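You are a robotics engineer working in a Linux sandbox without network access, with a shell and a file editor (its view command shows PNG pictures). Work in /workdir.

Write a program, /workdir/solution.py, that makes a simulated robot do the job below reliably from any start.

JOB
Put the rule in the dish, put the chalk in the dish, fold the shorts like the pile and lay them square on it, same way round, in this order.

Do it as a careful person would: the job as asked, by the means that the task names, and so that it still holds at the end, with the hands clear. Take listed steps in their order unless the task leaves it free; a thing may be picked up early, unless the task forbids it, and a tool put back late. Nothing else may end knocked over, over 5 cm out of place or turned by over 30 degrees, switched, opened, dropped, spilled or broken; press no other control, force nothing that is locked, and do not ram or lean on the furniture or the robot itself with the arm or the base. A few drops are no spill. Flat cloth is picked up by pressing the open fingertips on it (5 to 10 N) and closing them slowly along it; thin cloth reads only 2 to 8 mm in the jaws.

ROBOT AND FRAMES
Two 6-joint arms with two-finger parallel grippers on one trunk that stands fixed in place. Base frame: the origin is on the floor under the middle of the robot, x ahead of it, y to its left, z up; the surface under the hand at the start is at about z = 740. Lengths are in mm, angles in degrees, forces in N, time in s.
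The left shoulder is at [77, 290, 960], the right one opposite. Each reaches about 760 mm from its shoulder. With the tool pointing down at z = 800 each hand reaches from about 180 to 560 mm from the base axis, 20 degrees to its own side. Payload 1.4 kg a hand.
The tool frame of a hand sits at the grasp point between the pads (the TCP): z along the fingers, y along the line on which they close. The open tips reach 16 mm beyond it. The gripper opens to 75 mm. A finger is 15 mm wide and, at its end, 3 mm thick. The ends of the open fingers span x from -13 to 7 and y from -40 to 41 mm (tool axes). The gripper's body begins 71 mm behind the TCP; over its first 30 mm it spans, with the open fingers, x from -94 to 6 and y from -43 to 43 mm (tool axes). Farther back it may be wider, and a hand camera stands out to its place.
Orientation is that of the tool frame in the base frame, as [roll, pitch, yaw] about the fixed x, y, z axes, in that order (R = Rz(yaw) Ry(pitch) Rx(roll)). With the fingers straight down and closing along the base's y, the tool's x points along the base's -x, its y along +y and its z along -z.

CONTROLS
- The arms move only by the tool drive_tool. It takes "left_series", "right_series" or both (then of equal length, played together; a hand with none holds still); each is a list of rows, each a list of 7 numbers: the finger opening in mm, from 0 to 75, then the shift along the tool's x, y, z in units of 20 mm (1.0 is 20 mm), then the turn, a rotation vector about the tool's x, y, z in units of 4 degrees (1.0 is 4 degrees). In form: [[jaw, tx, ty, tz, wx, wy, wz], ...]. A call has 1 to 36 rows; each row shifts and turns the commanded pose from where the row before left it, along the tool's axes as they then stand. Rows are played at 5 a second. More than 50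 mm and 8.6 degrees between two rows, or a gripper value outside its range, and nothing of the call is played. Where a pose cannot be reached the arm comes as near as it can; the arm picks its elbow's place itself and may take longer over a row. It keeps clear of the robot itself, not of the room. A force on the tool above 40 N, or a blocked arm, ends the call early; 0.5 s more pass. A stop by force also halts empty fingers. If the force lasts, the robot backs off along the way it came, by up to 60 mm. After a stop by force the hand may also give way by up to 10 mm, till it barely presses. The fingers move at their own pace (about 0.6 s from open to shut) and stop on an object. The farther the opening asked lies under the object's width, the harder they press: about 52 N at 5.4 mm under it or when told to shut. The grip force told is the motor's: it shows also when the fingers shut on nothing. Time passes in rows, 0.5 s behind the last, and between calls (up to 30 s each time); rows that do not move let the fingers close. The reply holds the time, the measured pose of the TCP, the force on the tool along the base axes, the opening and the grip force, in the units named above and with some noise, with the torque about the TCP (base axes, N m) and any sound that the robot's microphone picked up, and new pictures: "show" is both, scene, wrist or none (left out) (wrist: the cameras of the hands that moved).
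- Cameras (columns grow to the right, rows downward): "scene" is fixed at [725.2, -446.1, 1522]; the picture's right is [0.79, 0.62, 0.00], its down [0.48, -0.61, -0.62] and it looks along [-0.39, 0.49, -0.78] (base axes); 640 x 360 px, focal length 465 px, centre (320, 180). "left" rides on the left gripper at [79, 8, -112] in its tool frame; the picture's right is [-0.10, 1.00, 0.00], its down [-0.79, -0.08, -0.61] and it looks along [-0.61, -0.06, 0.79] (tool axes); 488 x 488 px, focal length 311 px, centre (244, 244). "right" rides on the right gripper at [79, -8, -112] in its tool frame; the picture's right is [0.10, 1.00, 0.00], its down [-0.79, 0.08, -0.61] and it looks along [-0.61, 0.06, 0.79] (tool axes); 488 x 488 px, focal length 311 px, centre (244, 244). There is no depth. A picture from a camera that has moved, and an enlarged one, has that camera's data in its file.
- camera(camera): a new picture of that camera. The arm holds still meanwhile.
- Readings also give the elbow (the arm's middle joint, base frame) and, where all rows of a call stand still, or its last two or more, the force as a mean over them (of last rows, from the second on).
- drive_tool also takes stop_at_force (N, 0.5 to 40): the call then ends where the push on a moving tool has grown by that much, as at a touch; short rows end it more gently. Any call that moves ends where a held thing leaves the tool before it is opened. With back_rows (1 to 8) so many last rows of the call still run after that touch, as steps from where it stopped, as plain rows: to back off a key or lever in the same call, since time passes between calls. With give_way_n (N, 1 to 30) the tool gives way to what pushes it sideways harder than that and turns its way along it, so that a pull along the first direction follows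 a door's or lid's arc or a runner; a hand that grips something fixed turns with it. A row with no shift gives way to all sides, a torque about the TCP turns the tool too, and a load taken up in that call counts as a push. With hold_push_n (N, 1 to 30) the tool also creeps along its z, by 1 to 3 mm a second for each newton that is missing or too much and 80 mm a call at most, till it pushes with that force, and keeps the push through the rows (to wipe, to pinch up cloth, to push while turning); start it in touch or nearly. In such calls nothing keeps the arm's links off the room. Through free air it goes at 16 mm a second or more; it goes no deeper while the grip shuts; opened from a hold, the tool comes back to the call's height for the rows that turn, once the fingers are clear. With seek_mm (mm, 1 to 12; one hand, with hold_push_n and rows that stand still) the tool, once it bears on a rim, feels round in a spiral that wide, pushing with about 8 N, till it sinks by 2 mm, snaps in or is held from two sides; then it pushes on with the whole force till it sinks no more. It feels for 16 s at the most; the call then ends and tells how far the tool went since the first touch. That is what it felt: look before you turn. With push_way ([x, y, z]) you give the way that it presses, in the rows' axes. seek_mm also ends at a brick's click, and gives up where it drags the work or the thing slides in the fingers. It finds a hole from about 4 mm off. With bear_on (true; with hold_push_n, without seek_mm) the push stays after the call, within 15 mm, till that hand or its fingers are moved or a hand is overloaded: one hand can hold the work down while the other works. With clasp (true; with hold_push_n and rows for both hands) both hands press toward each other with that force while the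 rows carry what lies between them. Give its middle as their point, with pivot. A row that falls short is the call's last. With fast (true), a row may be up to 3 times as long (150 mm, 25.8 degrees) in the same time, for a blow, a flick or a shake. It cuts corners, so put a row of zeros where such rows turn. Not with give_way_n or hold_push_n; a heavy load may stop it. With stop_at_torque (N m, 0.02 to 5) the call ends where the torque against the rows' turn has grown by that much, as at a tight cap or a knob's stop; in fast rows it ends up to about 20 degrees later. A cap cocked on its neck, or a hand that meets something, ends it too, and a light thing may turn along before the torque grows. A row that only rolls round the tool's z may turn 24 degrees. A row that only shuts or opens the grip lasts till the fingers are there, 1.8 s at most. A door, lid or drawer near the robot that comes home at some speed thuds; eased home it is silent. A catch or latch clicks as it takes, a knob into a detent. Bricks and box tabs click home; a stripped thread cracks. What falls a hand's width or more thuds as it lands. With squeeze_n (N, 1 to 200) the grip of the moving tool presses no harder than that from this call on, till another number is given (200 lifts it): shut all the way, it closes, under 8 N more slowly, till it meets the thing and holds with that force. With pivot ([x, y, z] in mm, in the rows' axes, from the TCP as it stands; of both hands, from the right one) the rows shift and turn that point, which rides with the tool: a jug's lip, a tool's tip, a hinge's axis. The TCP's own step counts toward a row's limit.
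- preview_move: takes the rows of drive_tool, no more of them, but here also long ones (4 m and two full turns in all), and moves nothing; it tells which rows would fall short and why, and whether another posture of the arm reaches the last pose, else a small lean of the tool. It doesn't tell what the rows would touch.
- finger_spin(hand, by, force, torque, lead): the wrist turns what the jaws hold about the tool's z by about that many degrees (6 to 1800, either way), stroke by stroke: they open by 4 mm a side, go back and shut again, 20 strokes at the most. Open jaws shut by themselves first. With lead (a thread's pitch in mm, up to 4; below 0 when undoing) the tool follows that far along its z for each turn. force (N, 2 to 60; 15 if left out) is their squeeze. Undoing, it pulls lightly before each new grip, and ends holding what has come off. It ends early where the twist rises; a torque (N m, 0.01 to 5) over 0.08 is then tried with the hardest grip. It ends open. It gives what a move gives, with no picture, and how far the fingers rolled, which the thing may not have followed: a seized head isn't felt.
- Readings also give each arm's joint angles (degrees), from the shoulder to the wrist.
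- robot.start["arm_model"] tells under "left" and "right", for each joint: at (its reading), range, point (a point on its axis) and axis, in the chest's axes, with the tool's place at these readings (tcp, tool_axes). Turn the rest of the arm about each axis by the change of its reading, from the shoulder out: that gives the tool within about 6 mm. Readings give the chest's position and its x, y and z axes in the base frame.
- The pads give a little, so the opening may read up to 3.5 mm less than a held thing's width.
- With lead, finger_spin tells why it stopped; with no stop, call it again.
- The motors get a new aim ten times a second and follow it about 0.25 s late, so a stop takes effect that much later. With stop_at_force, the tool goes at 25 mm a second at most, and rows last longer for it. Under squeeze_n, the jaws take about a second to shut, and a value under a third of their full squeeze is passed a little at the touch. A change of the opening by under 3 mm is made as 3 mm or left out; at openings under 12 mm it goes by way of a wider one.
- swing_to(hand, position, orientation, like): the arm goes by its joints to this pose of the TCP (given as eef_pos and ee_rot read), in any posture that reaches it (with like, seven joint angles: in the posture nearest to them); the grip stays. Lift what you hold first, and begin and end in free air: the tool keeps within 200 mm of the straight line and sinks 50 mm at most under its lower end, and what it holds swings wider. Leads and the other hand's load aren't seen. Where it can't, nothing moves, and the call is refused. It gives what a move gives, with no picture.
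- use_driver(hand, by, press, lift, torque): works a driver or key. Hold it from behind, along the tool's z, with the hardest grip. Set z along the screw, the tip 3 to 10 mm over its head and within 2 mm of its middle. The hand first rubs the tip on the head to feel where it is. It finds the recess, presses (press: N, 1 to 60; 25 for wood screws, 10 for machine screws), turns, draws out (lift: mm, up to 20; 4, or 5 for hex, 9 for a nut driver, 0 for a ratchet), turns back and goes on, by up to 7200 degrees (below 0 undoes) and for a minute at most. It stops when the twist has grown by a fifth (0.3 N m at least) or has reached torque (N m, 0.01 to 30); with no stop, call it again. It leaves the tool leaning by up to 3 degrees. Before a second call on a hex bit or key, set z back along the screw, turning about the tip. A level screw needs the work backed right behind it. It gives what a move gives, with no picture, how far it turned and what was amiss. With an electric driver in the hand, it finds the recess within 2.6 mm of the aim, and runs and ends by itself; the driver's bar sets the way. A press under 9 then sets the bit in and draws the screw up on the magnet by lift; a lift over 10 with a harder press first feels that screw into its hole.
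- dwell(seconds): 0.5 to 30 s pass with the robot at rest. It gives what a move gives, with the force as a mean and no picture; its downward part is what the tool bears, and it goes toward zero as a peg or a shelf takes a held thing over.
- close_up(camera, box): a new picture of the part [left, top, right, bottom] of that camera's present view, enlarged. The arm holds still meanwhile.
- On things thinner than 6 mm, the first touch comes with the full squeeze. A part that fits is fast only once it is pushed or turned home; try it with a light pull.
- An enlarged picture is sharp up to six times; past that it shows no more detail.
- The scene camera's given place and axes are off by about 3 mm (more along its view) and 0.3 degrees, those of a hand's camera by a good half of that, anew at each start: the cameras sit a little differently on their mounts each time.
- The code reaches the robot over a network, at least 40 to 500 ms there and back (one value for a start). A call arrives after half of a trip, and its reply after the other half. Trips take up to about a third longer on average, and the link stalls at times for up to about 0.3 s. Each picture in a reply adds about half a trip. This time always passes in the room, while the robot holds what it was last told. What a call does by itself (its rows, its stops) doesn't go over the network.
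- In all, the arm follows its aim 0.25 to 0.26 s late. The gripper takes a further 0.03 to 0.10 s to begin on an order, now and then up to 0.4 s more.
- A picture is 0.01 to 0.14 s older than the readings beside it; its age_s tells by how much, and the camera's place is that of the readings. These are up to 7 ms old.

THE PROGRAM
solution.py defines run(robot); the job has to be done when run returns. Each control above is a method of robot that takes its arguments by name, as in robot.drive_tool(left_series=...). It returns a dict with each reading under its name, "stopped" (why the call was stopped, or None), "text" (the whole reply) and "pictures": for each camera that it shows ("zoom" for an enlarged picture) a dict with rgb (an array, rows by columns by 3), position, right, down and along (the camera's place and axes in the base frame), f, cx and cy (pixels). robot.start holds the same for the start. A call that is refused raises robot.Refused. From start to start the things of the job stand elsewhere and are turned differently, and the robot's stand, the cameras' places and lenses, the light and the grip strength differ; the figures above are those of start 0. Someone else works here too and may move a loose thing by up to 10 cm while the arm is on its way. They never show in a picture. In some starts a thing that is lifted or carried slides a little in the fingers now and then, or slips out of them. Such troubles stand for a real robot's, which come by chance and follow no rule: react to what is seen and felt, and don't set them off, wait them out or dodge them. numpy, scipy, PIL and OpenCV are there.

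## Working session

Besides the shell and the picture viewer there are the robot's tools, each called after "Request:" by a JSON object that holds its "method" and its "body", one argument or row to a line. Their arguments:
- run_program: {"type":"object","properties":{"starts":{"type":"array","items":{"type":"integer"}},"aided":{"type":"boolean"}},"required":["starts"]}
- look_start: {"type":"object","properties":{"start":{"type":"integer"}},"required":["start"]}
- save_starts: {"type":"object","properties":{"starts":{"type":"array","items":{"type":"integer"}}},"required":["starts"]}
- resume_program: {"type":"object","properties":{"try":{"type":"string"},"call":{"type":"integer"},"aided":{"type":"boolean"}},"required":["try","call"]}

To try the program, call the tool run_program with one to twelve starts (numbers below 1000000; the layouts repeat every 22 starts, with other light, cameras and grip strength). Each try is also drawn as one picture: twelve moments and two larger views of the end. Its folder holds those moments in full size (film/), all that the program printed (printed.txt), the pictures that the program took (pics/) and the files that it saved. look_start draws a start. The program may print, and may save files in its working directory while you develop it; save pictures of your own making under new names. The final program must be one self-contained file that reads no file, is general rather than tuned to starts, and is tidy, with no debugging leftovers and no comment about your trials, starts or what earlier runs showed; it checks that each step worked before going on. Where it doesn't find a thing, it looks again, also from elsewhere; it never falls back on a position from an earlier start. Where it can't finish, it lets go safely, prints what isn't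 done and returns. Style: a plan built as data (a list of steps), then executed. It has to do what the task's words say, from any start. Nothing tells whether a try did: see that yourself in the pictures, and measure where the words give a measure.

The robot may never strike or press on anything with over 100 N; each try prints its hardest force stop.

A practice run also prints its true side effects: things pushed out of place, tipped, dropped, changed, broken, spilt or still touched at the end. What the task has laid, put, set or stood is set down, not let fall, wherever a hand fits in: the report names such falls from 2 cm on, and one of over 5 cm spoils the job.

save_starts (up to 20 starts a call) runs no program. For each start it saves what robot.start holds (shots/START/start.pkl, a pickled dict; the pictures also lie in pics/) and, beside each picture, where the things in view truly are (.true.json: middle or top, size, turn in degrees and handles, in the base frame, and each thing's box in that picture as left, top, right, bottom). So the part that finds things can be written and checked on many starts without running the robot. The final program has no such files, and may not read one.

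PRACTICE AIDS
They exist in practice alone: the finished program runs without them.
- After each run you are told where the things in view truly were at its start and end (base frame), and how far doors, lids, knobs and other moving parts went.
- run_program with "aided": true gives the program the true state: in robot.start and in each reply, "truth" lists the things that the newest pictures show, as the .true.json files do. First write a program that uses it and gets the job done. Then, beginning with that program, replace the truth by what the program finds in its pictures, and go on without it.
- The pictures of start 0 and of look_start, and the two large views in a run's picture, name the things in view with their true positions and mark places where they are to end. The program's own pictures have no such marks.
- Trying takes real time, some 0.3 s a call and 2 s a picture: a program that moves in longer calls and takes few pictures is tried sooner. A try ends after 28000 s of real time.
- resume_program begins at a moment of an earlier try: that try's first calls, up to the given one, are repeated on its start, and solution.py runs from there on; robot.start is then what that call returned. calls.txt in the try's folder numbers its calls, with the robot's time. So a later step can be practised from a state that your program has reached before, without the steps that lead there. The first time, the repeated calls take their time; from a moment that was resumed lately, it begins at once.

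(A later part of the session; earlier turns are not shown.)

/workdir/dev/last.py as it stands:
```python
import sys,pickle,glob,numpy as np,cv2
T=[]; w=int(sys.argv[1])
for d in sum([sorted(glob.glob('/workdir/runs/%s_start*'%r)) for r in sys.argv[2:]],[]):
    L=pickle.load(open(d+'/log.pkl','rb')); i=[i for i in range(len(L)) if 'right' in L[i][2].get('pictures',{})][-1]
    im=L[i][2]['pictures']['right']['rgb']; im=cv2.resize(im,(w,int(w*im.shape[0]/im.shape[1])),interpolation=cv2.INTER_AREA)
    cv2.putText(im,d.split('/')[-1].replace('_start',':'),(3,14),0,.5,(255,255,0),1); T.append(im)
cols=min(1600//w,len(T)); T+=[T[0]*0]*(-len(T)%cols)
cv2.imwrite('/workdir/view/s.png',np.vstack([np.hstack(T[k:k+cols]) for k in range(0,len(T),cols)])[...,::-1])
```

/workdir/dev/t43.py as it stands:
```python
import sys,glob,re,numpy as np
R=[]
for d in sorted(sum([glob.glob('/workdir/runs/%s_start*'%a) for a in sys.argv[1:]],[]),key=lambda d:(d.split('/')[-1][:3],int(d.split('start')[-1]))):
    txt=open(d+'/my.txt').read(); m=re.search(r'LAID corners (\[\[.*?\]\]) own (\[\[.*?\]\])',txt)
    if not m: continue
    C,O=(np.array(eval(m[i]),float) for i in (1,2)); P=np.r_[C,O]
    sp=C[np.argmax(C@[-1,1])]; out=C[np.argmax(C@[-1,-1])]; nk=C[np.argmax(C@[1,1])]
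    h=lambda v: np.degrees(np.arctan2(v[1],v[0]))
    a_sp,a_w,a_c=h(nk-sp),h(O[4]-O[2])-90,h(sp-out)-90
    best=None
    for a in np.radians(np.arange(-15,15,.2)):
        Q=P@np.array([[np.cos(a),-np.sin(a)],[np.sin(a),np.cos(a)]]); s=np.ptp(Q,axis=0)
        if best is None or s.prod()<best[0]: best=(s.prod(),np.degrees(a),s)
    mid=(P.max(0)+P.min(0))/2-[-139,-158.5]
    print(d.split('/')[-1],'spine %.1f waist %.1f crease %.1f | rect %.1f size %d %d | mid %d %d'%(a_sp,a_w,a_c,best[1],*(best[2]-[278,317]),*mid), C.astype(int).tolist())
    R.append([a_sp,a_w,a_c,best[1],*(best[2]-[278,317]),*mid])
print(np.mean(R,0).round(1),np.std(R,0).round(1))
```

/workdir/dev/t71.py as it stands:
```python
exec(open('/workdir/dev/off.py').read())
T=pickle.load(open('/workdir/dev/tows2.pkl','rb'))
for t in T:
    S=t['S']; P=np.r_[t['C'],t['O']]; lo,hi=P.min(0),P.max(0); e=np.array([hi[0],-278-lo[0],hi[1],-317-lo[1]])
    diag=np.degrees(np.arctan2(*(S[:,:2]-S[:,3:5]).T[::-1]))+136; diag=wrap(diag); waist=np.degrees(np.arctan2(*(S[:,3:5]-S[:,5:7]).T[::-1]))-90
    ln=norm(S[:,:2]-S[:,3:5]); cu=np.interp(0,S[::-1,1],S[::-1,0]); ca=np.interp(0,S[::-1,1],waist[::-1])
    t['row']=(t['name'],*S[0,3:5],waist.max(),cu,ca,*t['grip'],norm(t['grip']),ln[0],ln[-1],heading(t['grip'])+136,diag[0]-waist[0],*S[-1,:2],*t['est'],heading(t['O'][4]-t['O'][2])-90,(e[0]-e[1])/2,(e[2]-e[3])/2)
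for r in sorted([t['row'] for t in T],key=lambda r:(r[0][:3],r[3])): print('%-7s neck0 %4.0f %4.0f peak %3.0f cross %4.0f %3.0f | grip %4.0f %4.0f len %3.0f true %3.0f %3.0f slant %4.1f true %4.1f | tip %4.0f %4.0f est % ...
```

Request:
{"method": "run_program", "body": {
  "starts": [210,202,212,209,217,216,203,205,206,211,218,199],
  "aided": true
}}

```text
start 210: the program ran to its end; ended at 438 s after 283 calls; force stops 0; side effects: none; picture: runs/057_start210/film.png
truly, at the start (base frame, mm): rule middle [494.0, 162.0, 751.0], turned -37.0 degrees; crew dish top [257.0, 96.0, 744.0], turned -90.0 degrees; chalk middle [501.0, 13.0, 751.0], turned 19.0 degrees; work shorts middle [418.0, -310.0, 743.0], its own corners (two of the hem, then the upper outer ends) [[209.0, 27.0, 746.0], [153.0, -605.0, 746.0], [641.0, -529.0, 747.0], [675.0, -137.0, 751.0]], the middle of its top edge [659.0, -331.0, 742.0], 100% lying open; dish middle [257.0, 96.0, 754.0], turned -90.0 degrees
truly, at the end (base frame, mm): rule middle [272.0, 71.0, 755.0], turned 0.0 degrees; crew dish top [257.0, 96.0, 744.0], turned -90.0 degrees; chalk middle [278.0, 122.0, 755.0], turned 0.0 degrees; work shorts middle [416.0, -807.0, 782.0], its own corners (two of the hem, then the upper outer ends) [[437.0, -978.0, 772.0], [443.0, -1001.0, 778.0], [541.0, -903.0, 775.0], [534.0, -902.0, 798.0]], the middle of its top edge [595.0, -722.0, 788.0], 31% lying open; folded shorts middle [425.0, -818.0, 764.0], turned -108.0 degrees; folded shorts middle [417.0, -802.0, 748.0], turned -110.0 degrees; dish middle [257.0, 96.0, 754.0], turned -90.0 degrees

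start 202: the program ran to its end; ended at 515 s after 267 calls; force stops 0; side effects: none; picture: runs/057_start202/film.png
truly, at the start (base frame, mm): rule middle [508.0, 259.0, 751.0], turned -159.0 degrees; crew dish top [314.0, 178.0, 744.0], turned -119.0 degrees; chalk middle [603.0, 122.0, 751.0], turned -26.0 degrees; work shorts middle [468.0, -260.0, 743.0], its own corners (two of the hem, then the upper outer ends) [[259.0, 77.0, 746.0], [203.0, -555.0, 746.0], [691.0, -478.0, 747.0], [725.0, -87.0, 751.0]], the middle of its top edge [709.0, -281.0, 742.0], 100% lying open; dish middle [314.0, 178.0, 754.0], turned -119.0 degrees
truly, at the end (base frame, mm): rule middle [305.0, 159.0, 755.0], turned 151.0 degrees; crew dish top [315.0, 178.0, 744.0], turned -119.0 degrees; chalk middle [329.0, 199.0, 755.0], turned -29.0 degrees; work shorts middle [419.0, -769.0, 782.0], its own corners (two of the hem, then the upper outer ends) [[473.0, -930.0, 773.0], [487.0, -948.0, 788.0], [568.0, -839.0, 775.0], [559.0, -839.0, 795.0]], the middle of its top edge [580.0, -648.0, 788.0], 31% lying open; folded shorts middle [429.0, -788.0, 764.0], turned -95.0 degrees; dish middle [315.0, 178.0, 754.0], turned -119.0 degrees; folded shorts middle [410.0, -781.0, 748.0], turned -98.0 degrees

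start 212: the program ran to its end; ended at 495 s after 270 calls; force stops 0; side effects: none; picture: runs/057_start212/film.png
truly, at the start (base frame, mm): rule middle [547.0, 47.0, 751.0], turned -101.0 degrees; crew dish top [254.0, 108.0, 744.0], turned -85.0 degrees; chalk middle [479.0, 39.0, 751.0], turned -127.0 degrees; work shorts middle [418.0, -310.0, 743.0], its own corners (two of the hem, then the upper outer ends) [[209.0, 27.0, 746.0], [153.0, -605.0, 746.0], [641.0, -529.0, 747.0], [675.0, -137.0, 751.0]], the middle of its top edge [659.0, -331.0, 742.0], 100% lying open; dish middle [254.0, 108.0, 754.0], turned -85.0 degrees
truly, at the end (base frame, mm): rule middle [263.0, 88.0, 755.0], turned -174.0 degrees; crew dish top [254.0, 108.0, 744.0], turned -85.0 degrees; chalk middle [257.0, 133.0, 755.0], turned -174.0 degrees; work shorts middle [439.0, -809.0, 782.0], its own corners (two of the hem, then the upper outer ends) [[488.0, -980.0, 773.0], [506.0, -989.0, 781.0], [588.0, -872.0, 775.0], [580.0, -869.0, 797.0]], the middle of its top edge [592.0, -678.0, 784.0], 31% lying open; folded shorts middle [448.0, -824.0, 764.0], turned -95.0 degrees; folded shorts middle [429.0, -818.0, 748.0], turned -98.0 degrees; dish middle [254.0, 108.0, 754.0], turned -85.0 degrees

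start 209: the program ran to its end; ended at 457 s after 257 calls; force stops 0; side effects: none; picture: runs/057_start209/film.png
truly, at the start (base frame, mm): rule middle [431.0, 55.0, 751.0], turned -59.0 degrees; crew dish top [268.0, 128.0, 744.0], turned -81.0 degrees; chalk middle [546.0, 155.0, 751.0], turned 177.0 degrees; work shorts middle [418.0, -310.0, 743.0], its own corners (two of the hem, then the upper outer ends) [[209.0, 27.0, 746.0], [153.0, -605.0, 746.0], [641.0, -529.0, 747.0], [675.0, -137.0, 751.0]], the middle of its top edge [659.0, -331.0, 742.0], 100% lying open; dish middle [268.0, 128.0, 754.0], turned -81.0 degrees
truly, at the end (base frame, mm): rule middle [272.0, 107.0, 755.0], turned 8.0 degrees; crew dish top [268.0, 128.0, 744.0], turned -81.0 degrees; chalk middle [265.0, 153.0, 755.0], turned -172.0 degrees; work shorts middle [366.0, -805.0, 782.0], its own corners (two of the hem, then the upper outer ends) [[446.0, -947.0, 773.0], [464.0, -960.0, 778.0], [527.0, -838.0, 774.0], [521.0, -858.0, 789.0]], the middle of its top edge [505.0, -667.0, 794.0], 31% lying open; folded shorts middle [382.0, -818.0, 764.0], turned -83.0 degrees; folded shorts middle [364.0, -818.0, 748.0], turned -86.0 degrees; dish middle [268.0, 128.0, 754.0], turned -81.0 degrees

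start 217: the program ran to its end; ended at 478 s after 251 calls; force stops 0; side effects: none; picture: runs/057_start217/film.png
truly, at the start (base frame, mm): rule middle [486.0, 111.0, 751.0], turned -120.0 degrees; crew dish top [245.0, 120.0, 744.0], turned -95.0 degrees; chalk middle [622.0, 16.0, 751.0], turned 125.0 degrees; work shorts middle [418.0, -310.0, 743.0], its own corners (two of the hem, then the upper outer ends) [[209.0, 27.0, 746.0], [153.0, -605.0, 746.0], [641.0, -529.0, 747.0], [675.0, -137.0, 751.0]], the middle of its top edge [659.0, -331.0, 742.0], 100% lying open; dish middle [245.0, 120.0, 754.0], turned -95.0 degrees
truly, at the end (base frame, mm): rule middle [254.0, 95.0, 755.0], turned 175.0 degrees; crew dish top [245.0, 120.0, 744.0], turned -95.0 degrees; chalk middle [266.0, 142.0, 755.0], turned 175.0 degrees; work shorts middle [376.0, -785.0, 782.0], its own corners (two of the hem, then the upper outer ends) [[446.0, -941.0, 774.0], [460.0, -947.0, 782.0], [532.0, -829.0, 773.0], [526.0, -849.0, 792.0]], the middle of its top edge [525.0, -655.0, 791.0], 31% lying open; folded shorts middle [392.0, -803.0, 764.0], turned -88.0 degrees; folded shorts middle [373.0, -806.0, 748.0], turned -91.0 degrees; dish middle [245.0, 120.0, 754.0], turned -95.0 degrees

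start 216: the program ran to its end; ended at 512 s after 290 calls; force stops 0; side effects: none; picture: runs/057_start216/film.png
truly, at the start (base frame, mm): rule middle [530.0, 338.0, 751.0], turned 17.0 degrees; crew dish top [345.0, 335.0, 744.0], turned -91.0 degrees; chalk middle [656.0, 228.0, 751.0], turned -162.0 degrees; work shorts middle [518.0, -110.0, 743.0], its own corners (two of the hem, then the upper outer ends) [[309.0, 227.0, 746.0], [253.0, -405.0, 746.0], [741.0, -329.0, 747.0], [775.0, 63.0, 751.0]], the middle of its top edge [759.0, -131.0, 742.0], 100% lying open; dish middle [345.0, 335.0, 754.0], turned -91.0 degrees
truly, at the end (base frame, mm): rule middle [343.0, 316.0, 755.0], turned 0.0 degrees; crew dish top [346.0, 335.0, 744.0], turned -91.0 degrees; chalk middle [343.0, 361.0, 755.0], turned 180.0 degrees; work shorts middle [474.0, -581.0, 782.0], its own corners (two of the hem, then the upper outer ends) [[519.0, -739.0, 773.0], [533.0, -763.0, 770.0], [623.0, -651.0, 774.0], [610.0, -658.0, 790.0]], the middle of its top edge [640.0, -467.0, 794.0], 31% lying open; dish middle [346.0, 335.0, 754.0], turned -91.0 degrees; folded shorts middle [489.0, -598.0, 764.0], turned -97.0 degrees; folded shorts middle [472.0, -589.0, 748.0], turned -100.0 degrees

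start 203: the program ran to its end; ended at 488 s after 249 calls; force stops 0; side effects: none; picture: runs/057_start203/film.png
truly, at the start (base frame, mm): rule middle [437.0, 162.0, 751.0], turned -77.0 degrees; crew dish top [287.0, 146.0, 744.0], turned -92.0 degrees; chalk middle [559.0, 124.0, 751.0], turned 128.0 degrees; work shorts middle [468.0, -310.0, 743.0], its own corners (two of the hem, then the upper outer ends) [[259.0, 27.0, 746.0], [203.0, -605.0, 746.0], [691.0, -529.0, 747.0], [725.0, -137.0, 751.0]], the middle of its top edge [709.0, -331.0, 742.0], 100% lying open; dish middle [287.0, 146.0, 754.0], turned -92.0 degrees
truly, at the end (base frame, mm): rule middle [285.0, 123.0, 755.0], turned -3.0 degrees; crew dish top [287.0, 146.0, 744.0], turned -92.0 degrees; chalk middle [287.0, 170.0, 755.0], turned 178.0 degrees; work shorts middle [485.0, -791.0, 783.0], its own corners (two of the hem, then the upper outer ends) [[565.0, -929.0, 773.0], [569.0, -972.0, 770.0], [640.0, -833.0, 774.0], [623.0, -841.0, 801.0]], the middle of its top edge [614.0, -651.0, 790.0], 30% lying open; folded shorts middle [495.0, -812.0, 764.0], turned -82.0 degrees; folded shorts middle [477.0, -812.0, 748.0], turned -84.0 degrees; dish middle [287.0, 146.0, 754.0], turned -92.0 degrees

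start 205: the program ran to its end; ended at 522 s after 265 calls; force stops 0; side effects: none; picture: runs/057_start205/film.png
truly, at the start (base frame, mm): rule middle [422.0, 62.0, 751.0], turned -83.0 degrees; crew dish top [242.0, 111.0, 744.0], turned -93.0 degrees; chalk middle [566.0, 84.0, 751.0], turned 22.0 degrees; work shorts middle [418.0, -310.0, 743.0], its own corners (two of the hem, then the upper outer ends) [[209.0, 27.0, 746.0], [153.0, -605.0, 746.0], [641.0, -529.0, 747.0], [675.0, -137.0, 751.0]], the middle of its top edge [659.0, -331.0, 742.0], 100% lying open; dish middle [242.0, 111.0, 754.0], turned -93.0 degrees
truly, at the end (base frame, mm): rule middle [252.0, 90.0, 755.0], turned -3.0 degrees; crew dish top [242.0, 111.0, 744.0], turned -93.0 degrees; chalk middle [275.0, 136.0, 755.0], turned -2.0 degrees; work shorts middle [448.0, -810.0, 782.0], its own corners (two of the hem, then the upper outer ends) [[511.0, -957.0, 773.0], [525.0, -985.0, 770.0], [600.0, -867.0, 774.0], [593.0, -871.0, 794.0]], the middle of its top edge [601.0, -677.0, 787.0], 31% lying open; folded shorts middle [457.0, -823.0, 764.0], turned -87.0 degrees; folded shorts middle [438.0, -825.0, 748.0], turned -90.0 degrees; dish middle [242.0, 111.0, 754.0], turned -93.0 degrees

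start 206: the program ran to its end; ended at 406 s after 245 calls; force stops 0; side effects: none; picture: runs/057_start206/film.png
truly, at the start (base frame, mm): rule middle [501.0, 187.0, 751.0], turned -96.0 degrees; crew dish top [354.0, 227.0, 744.0], turned -69.0 degrees; chalk middle [657.0, 239.0, 751.0], turned 46.0 degrees; work shorts middle [518.0, -210.0, 743.0], its own corners (two of the hem, then the upper outer ends) [[309.0, 127.0, 746.0], [253.0, -505.0, 746.0], [741.0, -428.0, 747.0], [775.0, -37.0, 751.0]], the middle of its top edge [759.0, -231.0, 742.0], 100% lying open; dish middle [354.0, 227.0, 754.0], turned -69.0 degrees
truly, at the end (base frame, mm): rule middle [353.0, 205.0, 755.0], turned 20.0 degrees; crew dish top [354.0, 227.0, 744.0], turned -69.0 degrees; chalk middle [343.0, 247.0, 755.0], turned 21.0 degrees; work shorts middle [441.0, -729.0, 781.0], its own corners (two of the hem, then the upper outer ends) [[514.0, -869.0, 773.0], [534.0, -907.0, 764.0], [601.0, -777.0, 777.0], [587.0, -755.0, 793.0]], the middle of its top edge [575.0, -581.0, 777.0], 32% lying open; dish middle [354.0, 227.0, 754.0], turned -69.0 degrees; folded shorts middle [457.0, -749.0, 764.0], turned -89.0 degrees; folded shorts middle [437.0, -752.0, 748.0], turned -91.0 degrees

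start 211: the program ran to its end; ended at 419 s after 247 calls; force stops 0; side effects: none; picture: runs/057_start211/film.png
truly, at the start (base frame, mm): rule middle [511.0, 176.0, 751.0], turned -79.0 degrees; crew dish top [379.0, 224.0, 744.0], turned -97.0 degrees; chalk middle [648.0, 224.0, 751.0], turned 158.0 degrees; work shorts middle [518.0, -210.0, 743.0], its own corners (two of the hem, then the upper outer ends) [[309.0, 127.0, 746.0], [253.0, -505.0, 746.0], [741.0, -429.0, 747.0], [775.0, -37.0, 751.0]], the middle of its top edge [759.0, -231.0, 742.0], 100% lying open; dish middle [379.0, 224.0, 754.0], turned -97.0 degrees
truly, at the end (base frame, mm): rule middle [373.0, 201.0, 755.0], turned -7.0 degrees; crew dish top [379.0, 224.0, 744.0], turned -97.0 degrees; chalk middle [389.0, 248.0, 755.0], turned 173.0 degrees; work shorts middle [459.0, -715.0, 782.0], its own corners (two of the hem, then the upper outer ends) [[529.0, -854.0, 773.0], [541.0, -895.0, 760.0], [616.0, -772.0, 775.0], [603.0, -758.0, 793.0]], the middle of its top edge [603.0, -574.0, 779.0], 31% lying open; folded shorts middle [472.0, -729.0, 764.0], turned -91.0 degrees; dish middle [379.0, 224.0, 754.0], turned -97.0 degrees; folded shorts middle [452.0, -730.0, 748.0], turned -93.0 degrees

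start 218: the program ran to its end; ended at 437 s after 249 calls; force stops 0; side effects: none; picture: runs/057_start218/film.png
truly, at the start (base frame, mm): rule middle [494.0, 129.0, 751.0], turned -135.0 degrees; crew dish top [318.0, 181.0, 744.0], turned -79.0 degrees; chalk middle [597.0, 140.0, 751.0], turned -81.0 degrees; work shorts middle [468.0, -260.0, 743.0], its own corners (two of the hem, then the upper outer ends) [[259.0, 77.0, 746.0], [203.0, -555.0, 746.0], [691.0, -479.0, 747.0], [725.0, -87.0, 751.0]], the middle of its top edge [709.0, -281.0, 742.0], 100% lying open; dish middle [318.0, 181.0, 754.0], turned -79.0 degrees
truly, at the end (base frame, mm): rule middle [323.0, 161.0, 755.0], turned -168.0 degrees; crew dish top [318.0, 181.0, 744.0], turned -79.0 degrees; chalk middle [312.0, 201.0, 755.0], turned -168.0 degrees; work shorts middle [399.0, -778.0, 782.0], its own corners (two of the hem, then the upper outer ends) [[474.0, -931.0, 773.0], [482.0, -948.0, 781.0], [553.0, -814.0, 774.0], [541.0, -838.0, 792.0]], the middle of its top edge [535.0, -643.0, 792.0], 30% lying open; dish middle [318.0, 181.0, 754.0], turned -79.0 degrees; folded shorts middle [409.0, -798.0, 764.0], turned -88.0 degrees; folded shorts middle [390.0, -800.0, 748.0], turned -91.0 degrees

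start 199: the program ran to its end; ended at 418 s after 246 calls; force stops 0; side effects: none; picture: runs/057_start199/film.png
truly, at the start (base frame, mm): rule middle [445.0, 168.0, 751.0], turned -75.0 degrees; crew dish top [302.0, 200.0, 744.0], turned -68.0 degrees; chalk middle [596.0, 211.0, 751.0], turned 155.0 degrees; work shorts middle [468.0, -260.0, 743.0], its own corners (two of the hem, then the upper outer ends) [[259.0, 77.0, 746.0], [203.0, -555.0, 746.0], [691.0, -479.0, 747.0], [725.0, -87.0, 751.0]], the middle of its top edge [709.0, -281.0, 742.0], 100% lying open; dish middle [302.0, 200.0, 754.0], turned -68.0 degrees
truly, at the end (base frame, mm): rule middle [309.0, 178.0, 755.0], turned 22.0 degrees; crew dish top [302.0, 200.0, 744.0], turned -68.0 degrees; chalk middle [294.0, 223.0, 755.0], turned -158.0 degrees; work shorts middle [431.0, -734.0, 781.0], its own corners (two of the hem, then the upper outer ends) [[483.0, -883.0, 773.0], [504.0, -916.0, 768.0], [587.0, -799.0, 777.0], [575.0, -783.0, 798.0]], the middle of its top edge [586.0, -602.0, 780.0], 32% lying open; folded shorts middle [454.0, -746.0, 764.0], turned -94.0 degrees; dish middle [302.0, 200.0, 754.0], turned -68.0 degrees; folded shorts middle [433.0, -741.0, 748.0], turned -96.0 degrees
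```

```bash
cd /workdir; python3 dev/score.py 057 | cut -c1-200; python3 dev/t43.py 057; python3 dev/t70.py 054 055 056 057; python3 dev/t71.py | tail -12; cat runs/057_start*/printed.txt; grep -h "Failed\|Error\|  ! " runs/057_start*/my.txt | head; python3 dev/last.py 400 057
```

```text
057:199 out waist  -3 crease   1 spine  -4 hem   8 | size  -2   4 ang  3.0 margin   7 | under  40 top 804 neck [-17  -6] | S1 [16, 29, -9, 24] S2hem [-91, -319] | [-2.3 -2.6] 0.1 277 pile F(603.7 -597
057:202 out waist   4 crease  -2 spine  -6 hem  -4 | size   2 -10 ang  1.1 margin  11 | under  23 top 804 neck [-1 -6] | S1 [2, 16, -10, 11] S2hem [-74, -311] | [ 1.2 -1.6] -0.1 277 pile F(581.3 -642.
057:203 out waist   2 crease   5 spine  10 hem  10 | size   7  20 ang -3.1 margin   5 | under  43 top 820 neck [  1 -16] | S1 [15, 24, -19, -9] S2hem [-84, -314] | [ 7.7 -4.7] -0.7 274 pile F(610.6 -6
057:205 out waist  12 crease   6 spine  -6 hem   7 | size  18   1 ang -3.0 margin   3 | under  31 top 804 neck [ 12 -20] | S1 [9, 6, -4, 11] S2hem [-75, -314] | [-0.5 -1.6] -0.2 278 pile F(587.5 -657.
057:206 out waist   4 crease   2 spine  13 hem   1 | size   6  14 ang  5.6 margin   2 | under  43 top 804 neck [-18   7] | S1 [12, 23, -17, 25] S2hem [-74, -311] | [ 1.8 -0.2] 0.1 277 pile F(593.2 -58
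057:209 out waist   3 crease   5 spine -15 hem  -8 | size   8 -23 ang -0.4 margin   2 | under  21 top 810 neck [  1 -24] | S1 [16, 1, -11, -21] S2hem [-83, -289] | [ 4.1 -2.5] 0.2 280 pile F(500.6 -64
057:210 out waist  -2 crease  -3 spine -15 hem  10 | size  -5  -5 ang  1.1 margin   5 | under  23 top 812 neck [ -7 -15] | S1 [10, 5, -5, 14] S2hem [-68, -314] | [-6.4 0.6] 0.3 274 pile F(606.2 -710.2
057:211 out waist   6 crease -14 spine   0 hem   6 | size  -8   6 ang  4.4 margin   9 | under  43 top 808 neck [-11  -1] | S1 [8, 24, -17, 18] S2hem [-84, -316] | [-4.6 -3.5] 0.2 275 pile F(613.7 -573
057:212 out waist   5 crease  -3 spine  -1 hem   1 | size   2   0 ang  3.4 margin  10 | under  20 top 803 neck [-8 -1] | S1 [8, 5, -7, 8] S2hem [-68, -312] | [12.9 7. ] 0.3 278 pile F(600.3 -678.2 -5.
057:216 out waist   0 crease   4 spine  -9 hem   0 | size   4  -9 ang  0.7 margin  11 | under  27 top 806 neck [ -5 -10] | S1 [16, 9, -10, 6] S2hem [-76, -310] | [ 1. -1.1] -0.5 276 pile F(646.3 -457.
057:217 out waist   0 crease   4 spine  -6 hem -12 | size   4 -18 ang  0.1 margin   7 | under  15 top 803 neck [ -1 -15] | S1 [17, -7, -7, -12] S2hem [-77, -296] | [ 7.1 -0.2] -0.5 275 pile F(525.4 -6
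057:218 out waist   4 crease  -4 spine   1 hem  -6 | size   0  -5 ang  2.0 margin  11 | under  18 top 802 neck [-8 -8] | S1 [16, 1, -16, -13] S2hem [-69, -293] | [-5.3 -0.7] -0.8 275 pile F(542.4 -634
mean [ 2.9  0.1 -3.2  1.1  3.  -2.1  1.2  6.9] sd [ 3.8  5.5  8.2  7.1  6.4 11.8  2.6  3.4]
057_start199 spine 2.4 waist 4.1 crease 2.8 | rect 2.8 size -11 2 | mid -2 -6 [[-77, -325], [-18, -4], [-279, -15], [-265, -301]]
057_start202 spine 0.7 waist 1.5 crease -2.4 | rect -2.4 size -1 -7 | mid 3 -1 [[-67, -313], [-1, -6], [-265, -9], [-276, -274]]
057_start203 spine -5.7 waist 0.3 crease -11.6 | rect -11.6 size -9 8 | mid -1 0 [[-283, -253], [-88, -327], [1, -13], [-229, 10]]
057_start205 spine -3.0 waist -3.0 crease -6.7 | rect -6.6 size 0 -4 | mid 3 -6 [[-80, -324], [12, -20], [-253, -6], [-284, -270]]
057_start206 spine 6.1 waist 6.4 crease 4.1 | rect 4.2 size -6 9 | mid 1 6 [[-260, -297], [-65, -318], [-20, 13], [-280, -15]]
057_start209 spine 0.9 waist 0.3 crease -3.9 | rect -3.8 size 0 -18 | mid -1 -3 [[-283, -281], [-75, -309], [3, -15], [-265, -19]]
057_start210 spine 0.7 waist 1.5 crease -1.9 | rect -1.8 size -7 -3 | mid 0 -12 [[-65, -327], [-7, -15], [-266, -18], [-275, -288]]
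057_start211 spine 4.1 waist 4.9 crease 0.4 | rect 0.4 size -9 5 | mid 10 -3 [[-262, -300], [-67, -323], [-11, 0], [-264, -18]]
057_start212 spine 2.9 waist 3.9 crease -1.7 | rect -1.6 size 0 1 | mid 4 -1 [[-67, -318], [-8, -1], [-267, -14], [-275, -281]]
057_start216 spine -0.2 waist 1.5 crease -2.8 | rect -2.8 size 0 -6 | mid -2 -4 [[-75, -317], [-5, -10], [-269, -9], [-282, -277]]
057_start217 spine 1.7 waist 0.3 crease -2.8 | rect -2.6 size 0 -14 | mid -2 3 [[-282, -284], [-76, -305], [-1, -6], [-269, -14]]
057_start218 spine 2.1 waist 4.0 crease -3.6 | rect -3.6 size -6 -1 | mid 4 3 [[-274, -276], [-71, -311], [-7, 1], [-257, -8]]
[ 1.   2.1 -2.5 -2.5 -4.5 -2.4  1.4 -2.1] [3.  2.5 3.9 3.9 4.3 8.4 3.4 4.8]
057:209 neck0  261  540 peak  31 cross  -28  30 | grip -255 -240 len 350 true 342 341 slant -0.8 true -2.7 | tip -255 -248 est    4   -2  0.2 | ang  0.3 off   -1   -4
057:217 neck0  160  559 peak  33 cross  -23  32 | grip -250 -244 len 350 true 338 337 slant  0.3 true  0.3 | tip -248 -245 est    7   -0 -0.5 | ang  0.3 off   -2    3
057:218 neck0  149  552 peak  34 cross  -36  34 | grip -233 -241 len 335 true 333 336 slant  2.0 true -0.6 | tip -248 -242 est   -5   -1 -0.8 | ang  4.0 off    4    4
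057:205 neck0  131  592 peak  35 cross  -31  31 | grip -248 -242 len 347 true 350 348 slant  0.3 true  0.1 | tip -251 -248 est   -0   -2 -0.2 | ang -3.0 off    3   -6
057:211 neck0   72  502 peak  40 cross  -30  39 | grip -245 -256 len 354 true 355 360 slant  2.3 true -0.3 | tip -253 -268 est   -5   -4  0.2 | ang  4.9 off   10   -3
057:202 neck0   61  584 peak  42 cross  -19  37 | grip -244 -247 len 347 true 346 350 slant  1.4 true  0.9 | tip -248 -255 est    1   -2 -0.1 | ang  1.5 off    3   -1
057:203 neck0  104  579 peak  44 cross  -13  37 | grip -245 -230 len 336 true 334 334 slant -0.8 true  0.2 | tip -246 -241 est    8   -5 -0.7 | ang  0.3 off   -2    0
057:206 neck0   83  497 peak  44 cross  -26  43 | grip -243 -254 len 352 true 341 354 slant  2.3 true -0.3 | tip -245 -264 est    2   -0  0.1 | ang  6.4 off    1    6
057:199 neck0   32  537 peak  50 cross  -22  47 | grip -251 -253 len 357 true 352 357 slant  1.2 true -0.6 | tip -260 -268 est   -2   -3  0.1 | ang  4.1 off   -2   -6
057:216 neck0   -4  537 peak  51 cross   -3  47 | grip -246 -246 len 348 true 346 350 slant  1.0 true  0.6 | tip -255 -255 est    1   -1 -0.5 | ang  1.5 off   -2   -4
057:212 neck0    6  611 peak  53 cross   -7  38 | grip -244 -245 len 346 true 334 338 slant  1.2 true  2.1 | tip -234 -252 est   13    7  0.3 | ang  3.9 off    4   -1
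057:210 neck0 -120  632 peak  66 cross    2  41 | grip -242 -245 len 344 true 343 350 slant  1.4 true  0.1 | tip -251 -265 est   -6    1  0.3 | ang  1.5 off    0  -12
```

View /workdir/view/s.png

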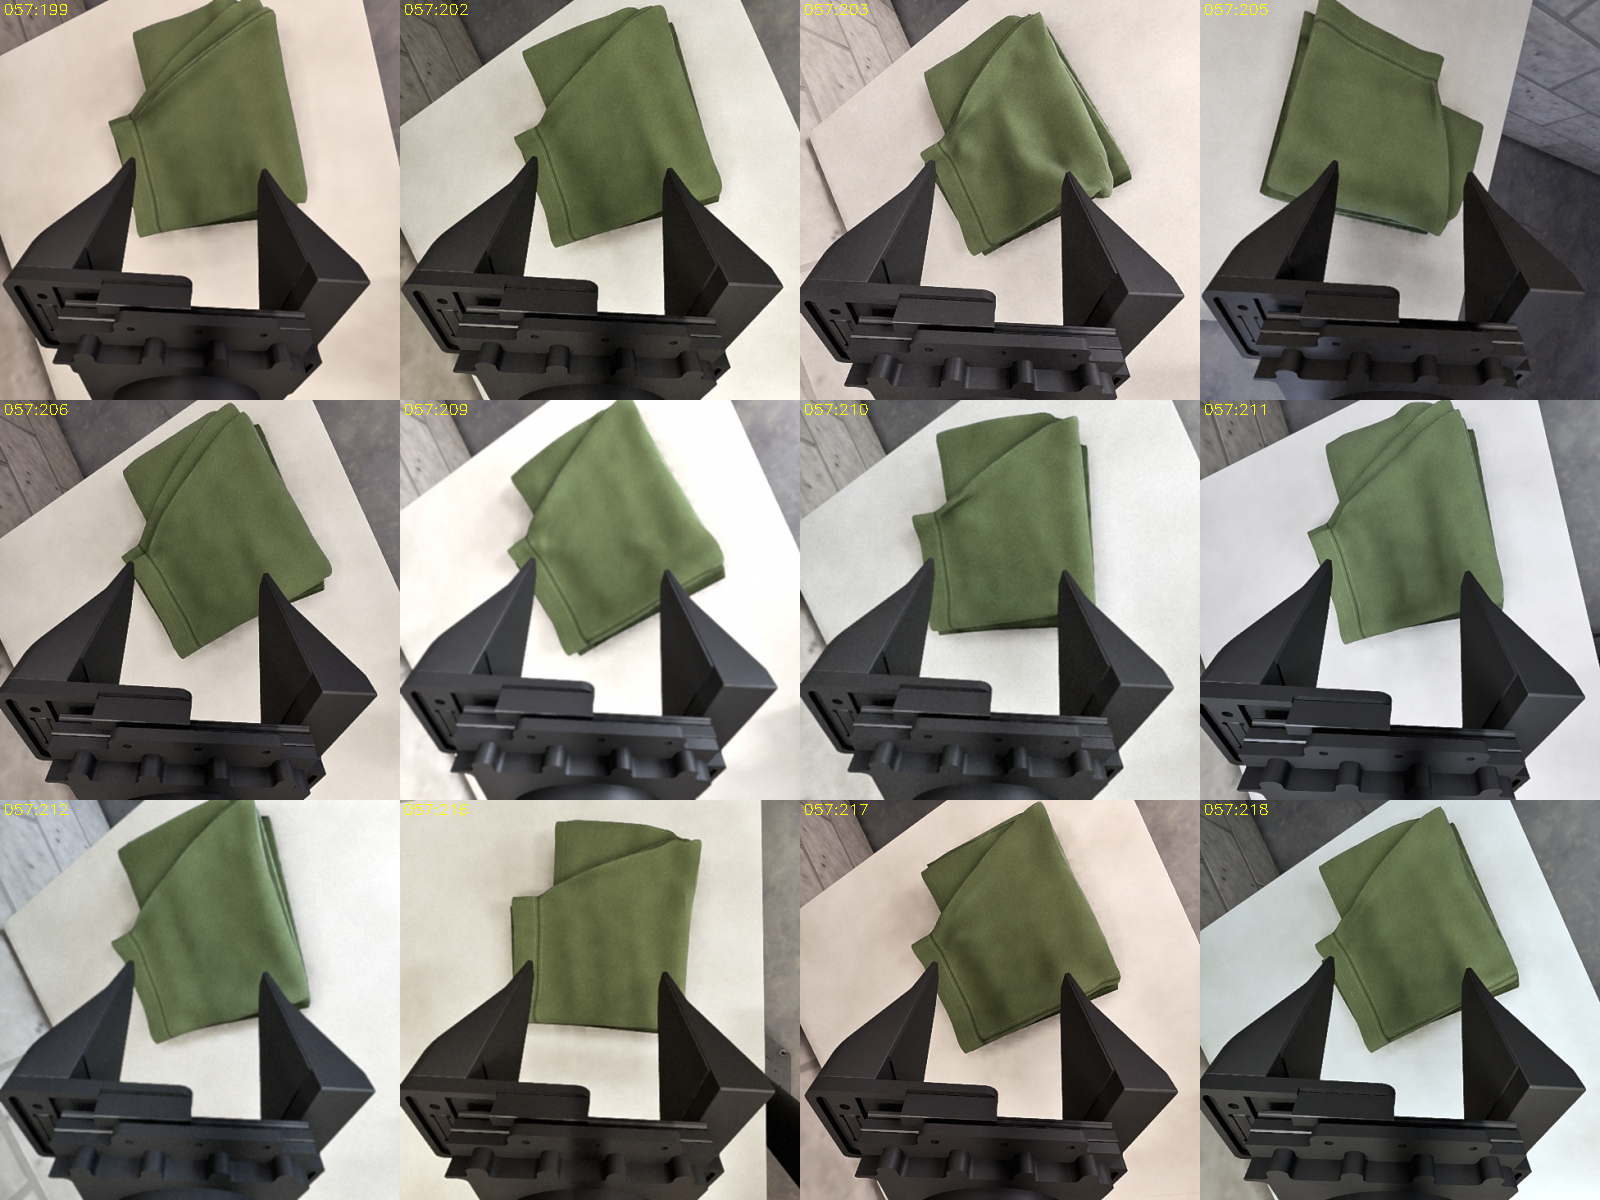

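```bash
cd /workdir && cat dev/t53.py | head -30; python3 dev/t53.py 057:203 2>&1 | tail -30; grep "S1 res\|S2 res" runs/057_start*/my.txt | cut -c1-200; python3 dev/t57.py 057:203 | cut -c1-150
```

```text
exec(open('/workdir/dev/off.py').read())
import glob,re
for d in sys.argv[1:]:
    d='/workdir/runs/'+d.replace(':','_start')
    txt=open(d+'/my.txt').read()
    h=re.findall(r'track \d+ \S+ \S+ \S+ -> F\((.*?)\) .* truth (\[\[.*?\]\])\n(?:locate_halved|make_way)',txt)[-1]
    f=np.array(h[0].split(),float); f=Frame(f[:2],f[2])
    a=int(re.search(r'checkpoint make_way call (\d+)',txt)[1]); b=int(re.search(r'checkpoint fold_across call (\d+)',txt)[1]); L=pickle.load(open(d+'/log.pkl','rb'))
    print(d,h)
    for i in range(a+1,b):
        n,kw,r=L[i]
        if 'true_tips' not in r: continue
        t=[x for x in r.get('truth',[]) if x['name']=='work shorts']
        s=f"{i} {''.join(k[0] for k in kw if 'series' in k)} {'push' if 'hold_push_n' in kw else '    '} "
        for side in SIDES:
            p,q=r['true_tips'][side]; s+=f"{np.r_[f.local(p),p[2]-740].round().astype(int)} aim{np.r_[f.local(q),q[2]-740].round().astype(int)} w{r[side+'_gripper_width']:.0f} F{np.round(f.axes@r[side+'_ft_force'][:2]).astype(int)} | "
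        if t: s+=str(f.local(np.array(t[0]['own_corners']+[t[0]['neck']])).round().astype(int).tolist())
        print(s)
/workdir/runs/057_start203 ('453.1 -18.9 1.9', '[[-184, -288], [-198, -313], [282, -195], [262, -205], [281, -14]]')
168 lr      [ 22 -36  91] aim[ 27 -40  90] w75 F[-6  4] | [  20 -253   91] aim[  20 -254   90] w75 F[6 0] | [[-184, -288], [-199, -313], [282, -196], [262, -205], [281, -14]]
169 lr      [ 22 -38  30] aim[ 27 -40  28] w75 F[0 1] | [  23 -253   33] aim[  20 -254   28] w75 F[-1 -1] | [[-184, -288], [-199, -313], [282, -196], [262, -205], [281, -14]]
170 lr      [ 26 -40  28] aim[ 27 -40  28] w75 F[-6  5] | [  21 -253   30] aim[  20 -254   28] w75 F[1 0] | [[-184, -288], [-199, -313], [282, -196], [262, -204], [281, -14]]
171 l push [ 25 -38  14] aim[ 27 -40  14] w75 F[0 0] | [  21 -253   30] aim[  20 -254   28] w75 F[ 0 -1] | [[-184, -288], [-199, -313], [282, -196], [262, -204], [281, -14]]
172 l push [ 26 -42   6] aim[ 27 -40   5] w75 F[-4  4] | [  21 -253   29] aim[  20 -254   28] w75 F[-1 -1] | [[-184, -287], [-199, -312], [282, -196], [262, -204], [281, -14]]
173 l push [ 27 -44   5] aim[ 27 -40   5] w75 F[-5  3] | [  21 -253   29] aim[  20 -254   28] w75 F[-1  0] | [[-184, -287], [-199, -312], [283, -196], [263, -204], [280, -14]]
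174 l push [ 32 -55   5] aim[ 27 -40   4] w8 F[-6  4] | [  21 -253   29] aim[  20 -254   28] w75 F[0 0] | [[-184, -275], [-200, -298], [279, -184], [260, -194], [257, -7]]
175 r push [ 32 -55   5] aim[ 27 -40   4] w8 F[-5  4] | [  20 -253   15] aim[  20 -254   15] w75 F[-1 -1] | [[-184, -275], [-200, -298], [279, -184], [260, -194], [257, -7]]
176 r push [ 32 -55   5] aim[ 27 -40   4] w8 F[-5  4] | [  20 -253    2] aim[  20 -254    2] w75 F[1 0] | [[-184, -275], [-200, -298], [279, -184], [260, -194], [257, -7]]
177 r push [ 32 -55   5] aim[ 27 -40   4] w8 F[-5  2] | [  20 -253    1] aim[  20 -254    1] w75 F[-1 -1] | [[-184, -275], [-200, -298], [279, -184], [260, -194], [257, -7]]
178 r push [ 32 -55   5] aim[ 27 -40   4] w8 F[-4  3] | [  26 -251    1] aim[  20 -254    1] w11 F[2 0] | [[-147, -292], [-159, -317], [263, -204], [244, -212], [258, -23]]
179 lr      [211 -41 196] aim[219 -40 222] w7 F[-7  5] | [ 207 -252  204] aim[ 213 -254  222] w8 F[-7  2] | [[166, -293], [208, -318], [263, -198], [262, -203], [298, -20]]
180 lr      [ 45 -43  16] aim[ 45 -40  29] w7 F[0 0] | [  38 -252   20] aim[  39 -254   29] w8 F[1 1] | [[170, -306], [195, -320], [268, -185], [256, -190], [251, 0]]
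181 l      [ 46 -41  20] aim[ 45 -40  34] w40 F[ 3 -3] | [  39 -252   21] aim[  39 -254   29] w8 F[0 0] | [[170, -306], [196, -320], [268, -185], [256, -190], [251, 1]]
182 l      [  3 -12 118] aim[  2 -10 133] w40 F[ 3 -3] | [  39 -252   21] aim[  39 -254   29] w8 F[1 0] | [[170, -306], [196, -320], [268, -185], [255, -189], [251, 1]]
183 r      [  1 -10 115] aim[  2 -10 133] w40 F[2 0] | [  18 -274   19] aim[  19 -274   29] w8 F[2 2] | [[154, -325], [180, -339], [250, -205], [236, -208], [231, -19]]
runs/057_start199/my.txt:S1 result hem [15.7 29.2] waist [-9.2 23.9] z [770. 743. 745. 767.] top 770.0
runs/057_start199/my.txt:S2 result F(719.0 -54.0 0.3) corners [[-265, -278], [-91, -319], [-1, 4], [-261, 7]] own [[-109, -290], [-91, -319], [0, -197], [-10, -177]] top 781.0
runs/057_start202/my.txt:S1 result hem [ 2.1 16. ] waist [-10.  11.] z [763. 742. 745. 766.] top 768.0
runs/057_start202/my.txt:S2 result F(720.0 -59.0 -1.5) corners [[-74, -311], [0, 0], [-252, -2], [-274, -260]] own [[-101, -308], [-74, -311], [0, -194], [-6, -188]] top 780.0
runs/057_start203/my.txt:S1 result hem [14.8 24.5] waist [-19.3  -9.4] z [769. 743. 744. 766.] top 770.0
runs/057_start203/my.txt:S2 result F(685.0 -30.0 7.7) corners [[-266, -252], [-84, -314], [0, 0], [-231, 16]] own [[-108, -297], [-84, -314], [0, -187], [-14, -189]] top 786.0
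runs/057_start205/my.txt:S1 result hem [8.9 6.1] waist [-4.2 10.9] z [760. 742. 745. 766.] top 767.0
runs/057_start205/my.txt:S2 result F(717.0 -47.0 -0.9) corners [[-274, -266], [-75, -314], [0, 0], [-262, -5]] own [[-100, -310], [-75, -314], [0, -192], [-4, -191]] top 783.0
runs/057_start206/my.txt:S1 result hem [12.3 23.4] waist [-16.7  24.9] z [762. 742. 746. 764.] top 770.0
runs/057_start206/my.txt:S2 result F(710.0 -81.0 1.2) corners [[-265, -271], [-74, -311], [0, 9], [-252, 8]] own [[-104, -300], [-74, -311], [0, -195], [-10, -169]] top 781.0
runs/057_start209/my.txt:S1 result hem [16.   1.1] waist [-10.9 -21.1] z [761. 742. 743. 756.] top 770.0
runs/057_start209/my.txt:S2 result F(723.0 -47.0 1.3) corners [[-281, -259], [-83, -289], [1, 8], [-265, 2]] own [[-108, -293], [-83, -289], [0, -174], [-5, -192]] top 781.0
runs/057_start210/my.txt:S1 result hem [9.9 5.1] waist [-5.1 13.9] z [760. 742. 745. 772.] top 772.0
runs/057_start210/my.txt:S2 result F(724.0 -62.0 -2.4) corners [[-68, -314], [0, 0], [-260, -2], [-266, -265]] own [[-89, -308], [-68, -314], [0, -191], [-5, -184]] top 783.0
runs/057_start211/my.txt:S1 result hem [ 8.2 23.9] waist [-16.8  18.2] z [762. 742. 745. 761.] top 776.0
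runs/057_start211/my.txt:S2 result F(733.0 -63.0 0.6) corners [[-272, -276], [-84, -316], [0, 2], [-250, 7]] own [[-106, -295], [-84, -316], [0, -199], [-12, -182]] top 785.0
runs/057_start212/my.txt:S1 result hem [8.  5.1] waist [-7.1  8. ] z [760. 742. 744. 767.] top 768.0
runs/057_start212/my.txt:S2 result F(696.0 -62.0 -0.6) corners [[-269, -266], [-68, -312], [0, 0], [-253, -4]] own [[-101, -322], [-68, -312], [0, -196], [-3, -187]] top 784.0
runs/057_start216/my.txt:S1 result hem [15.5  9. ] waist [-10.4   6.4] z [761. 742. 744. 757.] top 768.0
runs/057_start216/my.txt:S2 result F(737.0 86.0 6.0) corners [[-276, -252], [-76, -310], [0, 0], [-252, 1]] own [[-100, -302], [-76, -310], [0, -190], [-7, -191]] top 781.0
runs/057_start217/my.txt:S1 result hem [16.9 -7.2] waist [ -7.1 -11.9] z [756. 742. 744. 767.] top 770.0
runs/057_start217/my.txt:S2 result F(709.0 -44.0 1.6) corners [[-274, -269], [-77, -296], [0, 7], [-267, -2]] own [[-98, -300], [-77, -296], [0, -178], [-2, -193]] top 782.0
runs/057_start218/my.txt:S1 result hem [16.   0.8] waist [-16.1 -12.8] z [765. 743. 744. 768.] top 768.0
runs/057_start218/my.txt:S2 result F(713.0 -50.0 0.3) corners [[-262, -260], [-69, -293], [1, 6], [-253, -1]] own [[-85, -297], [-69, -293], [0, -176], [-9, -192]] top 789.0
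057_start203 [ 610.6 -635.7] 8.0
190 tip [-62 289] 24 lag [-3  2] R 437 neck [104 579] len 334 diag 16.2 waist 16.1 pull 136 sway 111 hem [108 254] plan 10.6
194 tip [-37 225] 23 lag [-5  4] R 482 neck [ 60 548] len 337 diag 29.2 waist 29.4 pull 67 sway 30 hem [140 231] plan 23.4
198 tip [-14 165] 29 lag [-5  6] R 530 neck [ 26 501] len 338 diag 39.2 waist 39.8 pull 68 sway 20 hem [160 204] plan 34.7
202 tip [-2 98] 61 lag [0 0] R 575 neck [  9 428] len 330 diag 44.1 waist 43.8 pull 56 sway 3 hem [165 141] plan 41.2
206 tip [-2 37] 88 lag [0 0] R 610 neck [ 21 346] len 309 diag 41.7 waist 41.1 pull 46 sway -5 hem [159  48] plan 42.2
210 tip [-19 -19] 88 lag [ 1 -6] R 634 neck [ 39 285] len 309 diag 35.2 waist 34.8 pull 30 sway -14 hem [143 -27] plan 36.5
214 tip [-48 -71] 84 lag [ 1 -6] R 652 neck [ 52 232] len 319 diag 27.8 waist 28.5 pull 17 sway -19 hem [113 -92] plan 28.7
218 tip [ -84 -112] 84 lag [-3 -7] R 660 neck [ 67 175] len 324 diag 18.2 waist 18.6 pull 4 sway -23 hem [  74 -154] plan 18.1
222 tip [-138 -147] 73 lag [-2 -7] R 659 neck [ 70 109] len 329 diag 6.9 waist 5.5 pull -11 sway -26 hem [  19 -211] plan 6.1
226 tip [-190 -175] 63 lag [ -4 -10] R 659 neck [48 57] len 331 diag 0.3 waist -1.2 pull -15 sway -24 hem [ -28 -256] plan -0.9
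227 tip [-212 -198] 59 lag [ -6 -10] R 670 neck [32 28] len 331 diag -1.2 waist -1.3 pull 2 sway -6 hem [ -51 -281] plan -1.7
228 tip [-241 -233] 52 lag [-7 -7] R 692 neck [ 8 -6] len 335 diag -1.7 waist 0.1 pull 6 sway -1 hem [ -82 -318] plan -2.2
229 tip [-241 -233] 52 lag [-7 -7] R 692 neck [ 7 -7] len 335 diag -1.8 waist 0.1 pull 11 sway 5 hem [ -82 -318] plan None
230 tip [-246 -241] 58 lag [-2  1] R 697 neck [  1 -16] len 334 diag -1.7 waist 0.1 pull 13 sway 6 hem [ -88 -328] plan None
231 tip [-250 -242] 55 lag [3 2] R 697 neck [  1 -16] len 338 diag -2.1 waist 0.1 pull -32 sway -38 hem [ -88 -327] plan None
232 tip [-287 -213] 160 lag [3 9] R 658 neck [  1 -16] len 349 diag -9.5 waist 0.1 pull 278 sway 279 hem [ -88 -327] plan None
233 tip [-331   76] 236 lag [-1  7] R 371 neck [  1 -16] len 345 diag 300.6 waist 0.1 pull 235 sway -74 hem [ -88 -327] plan None
```

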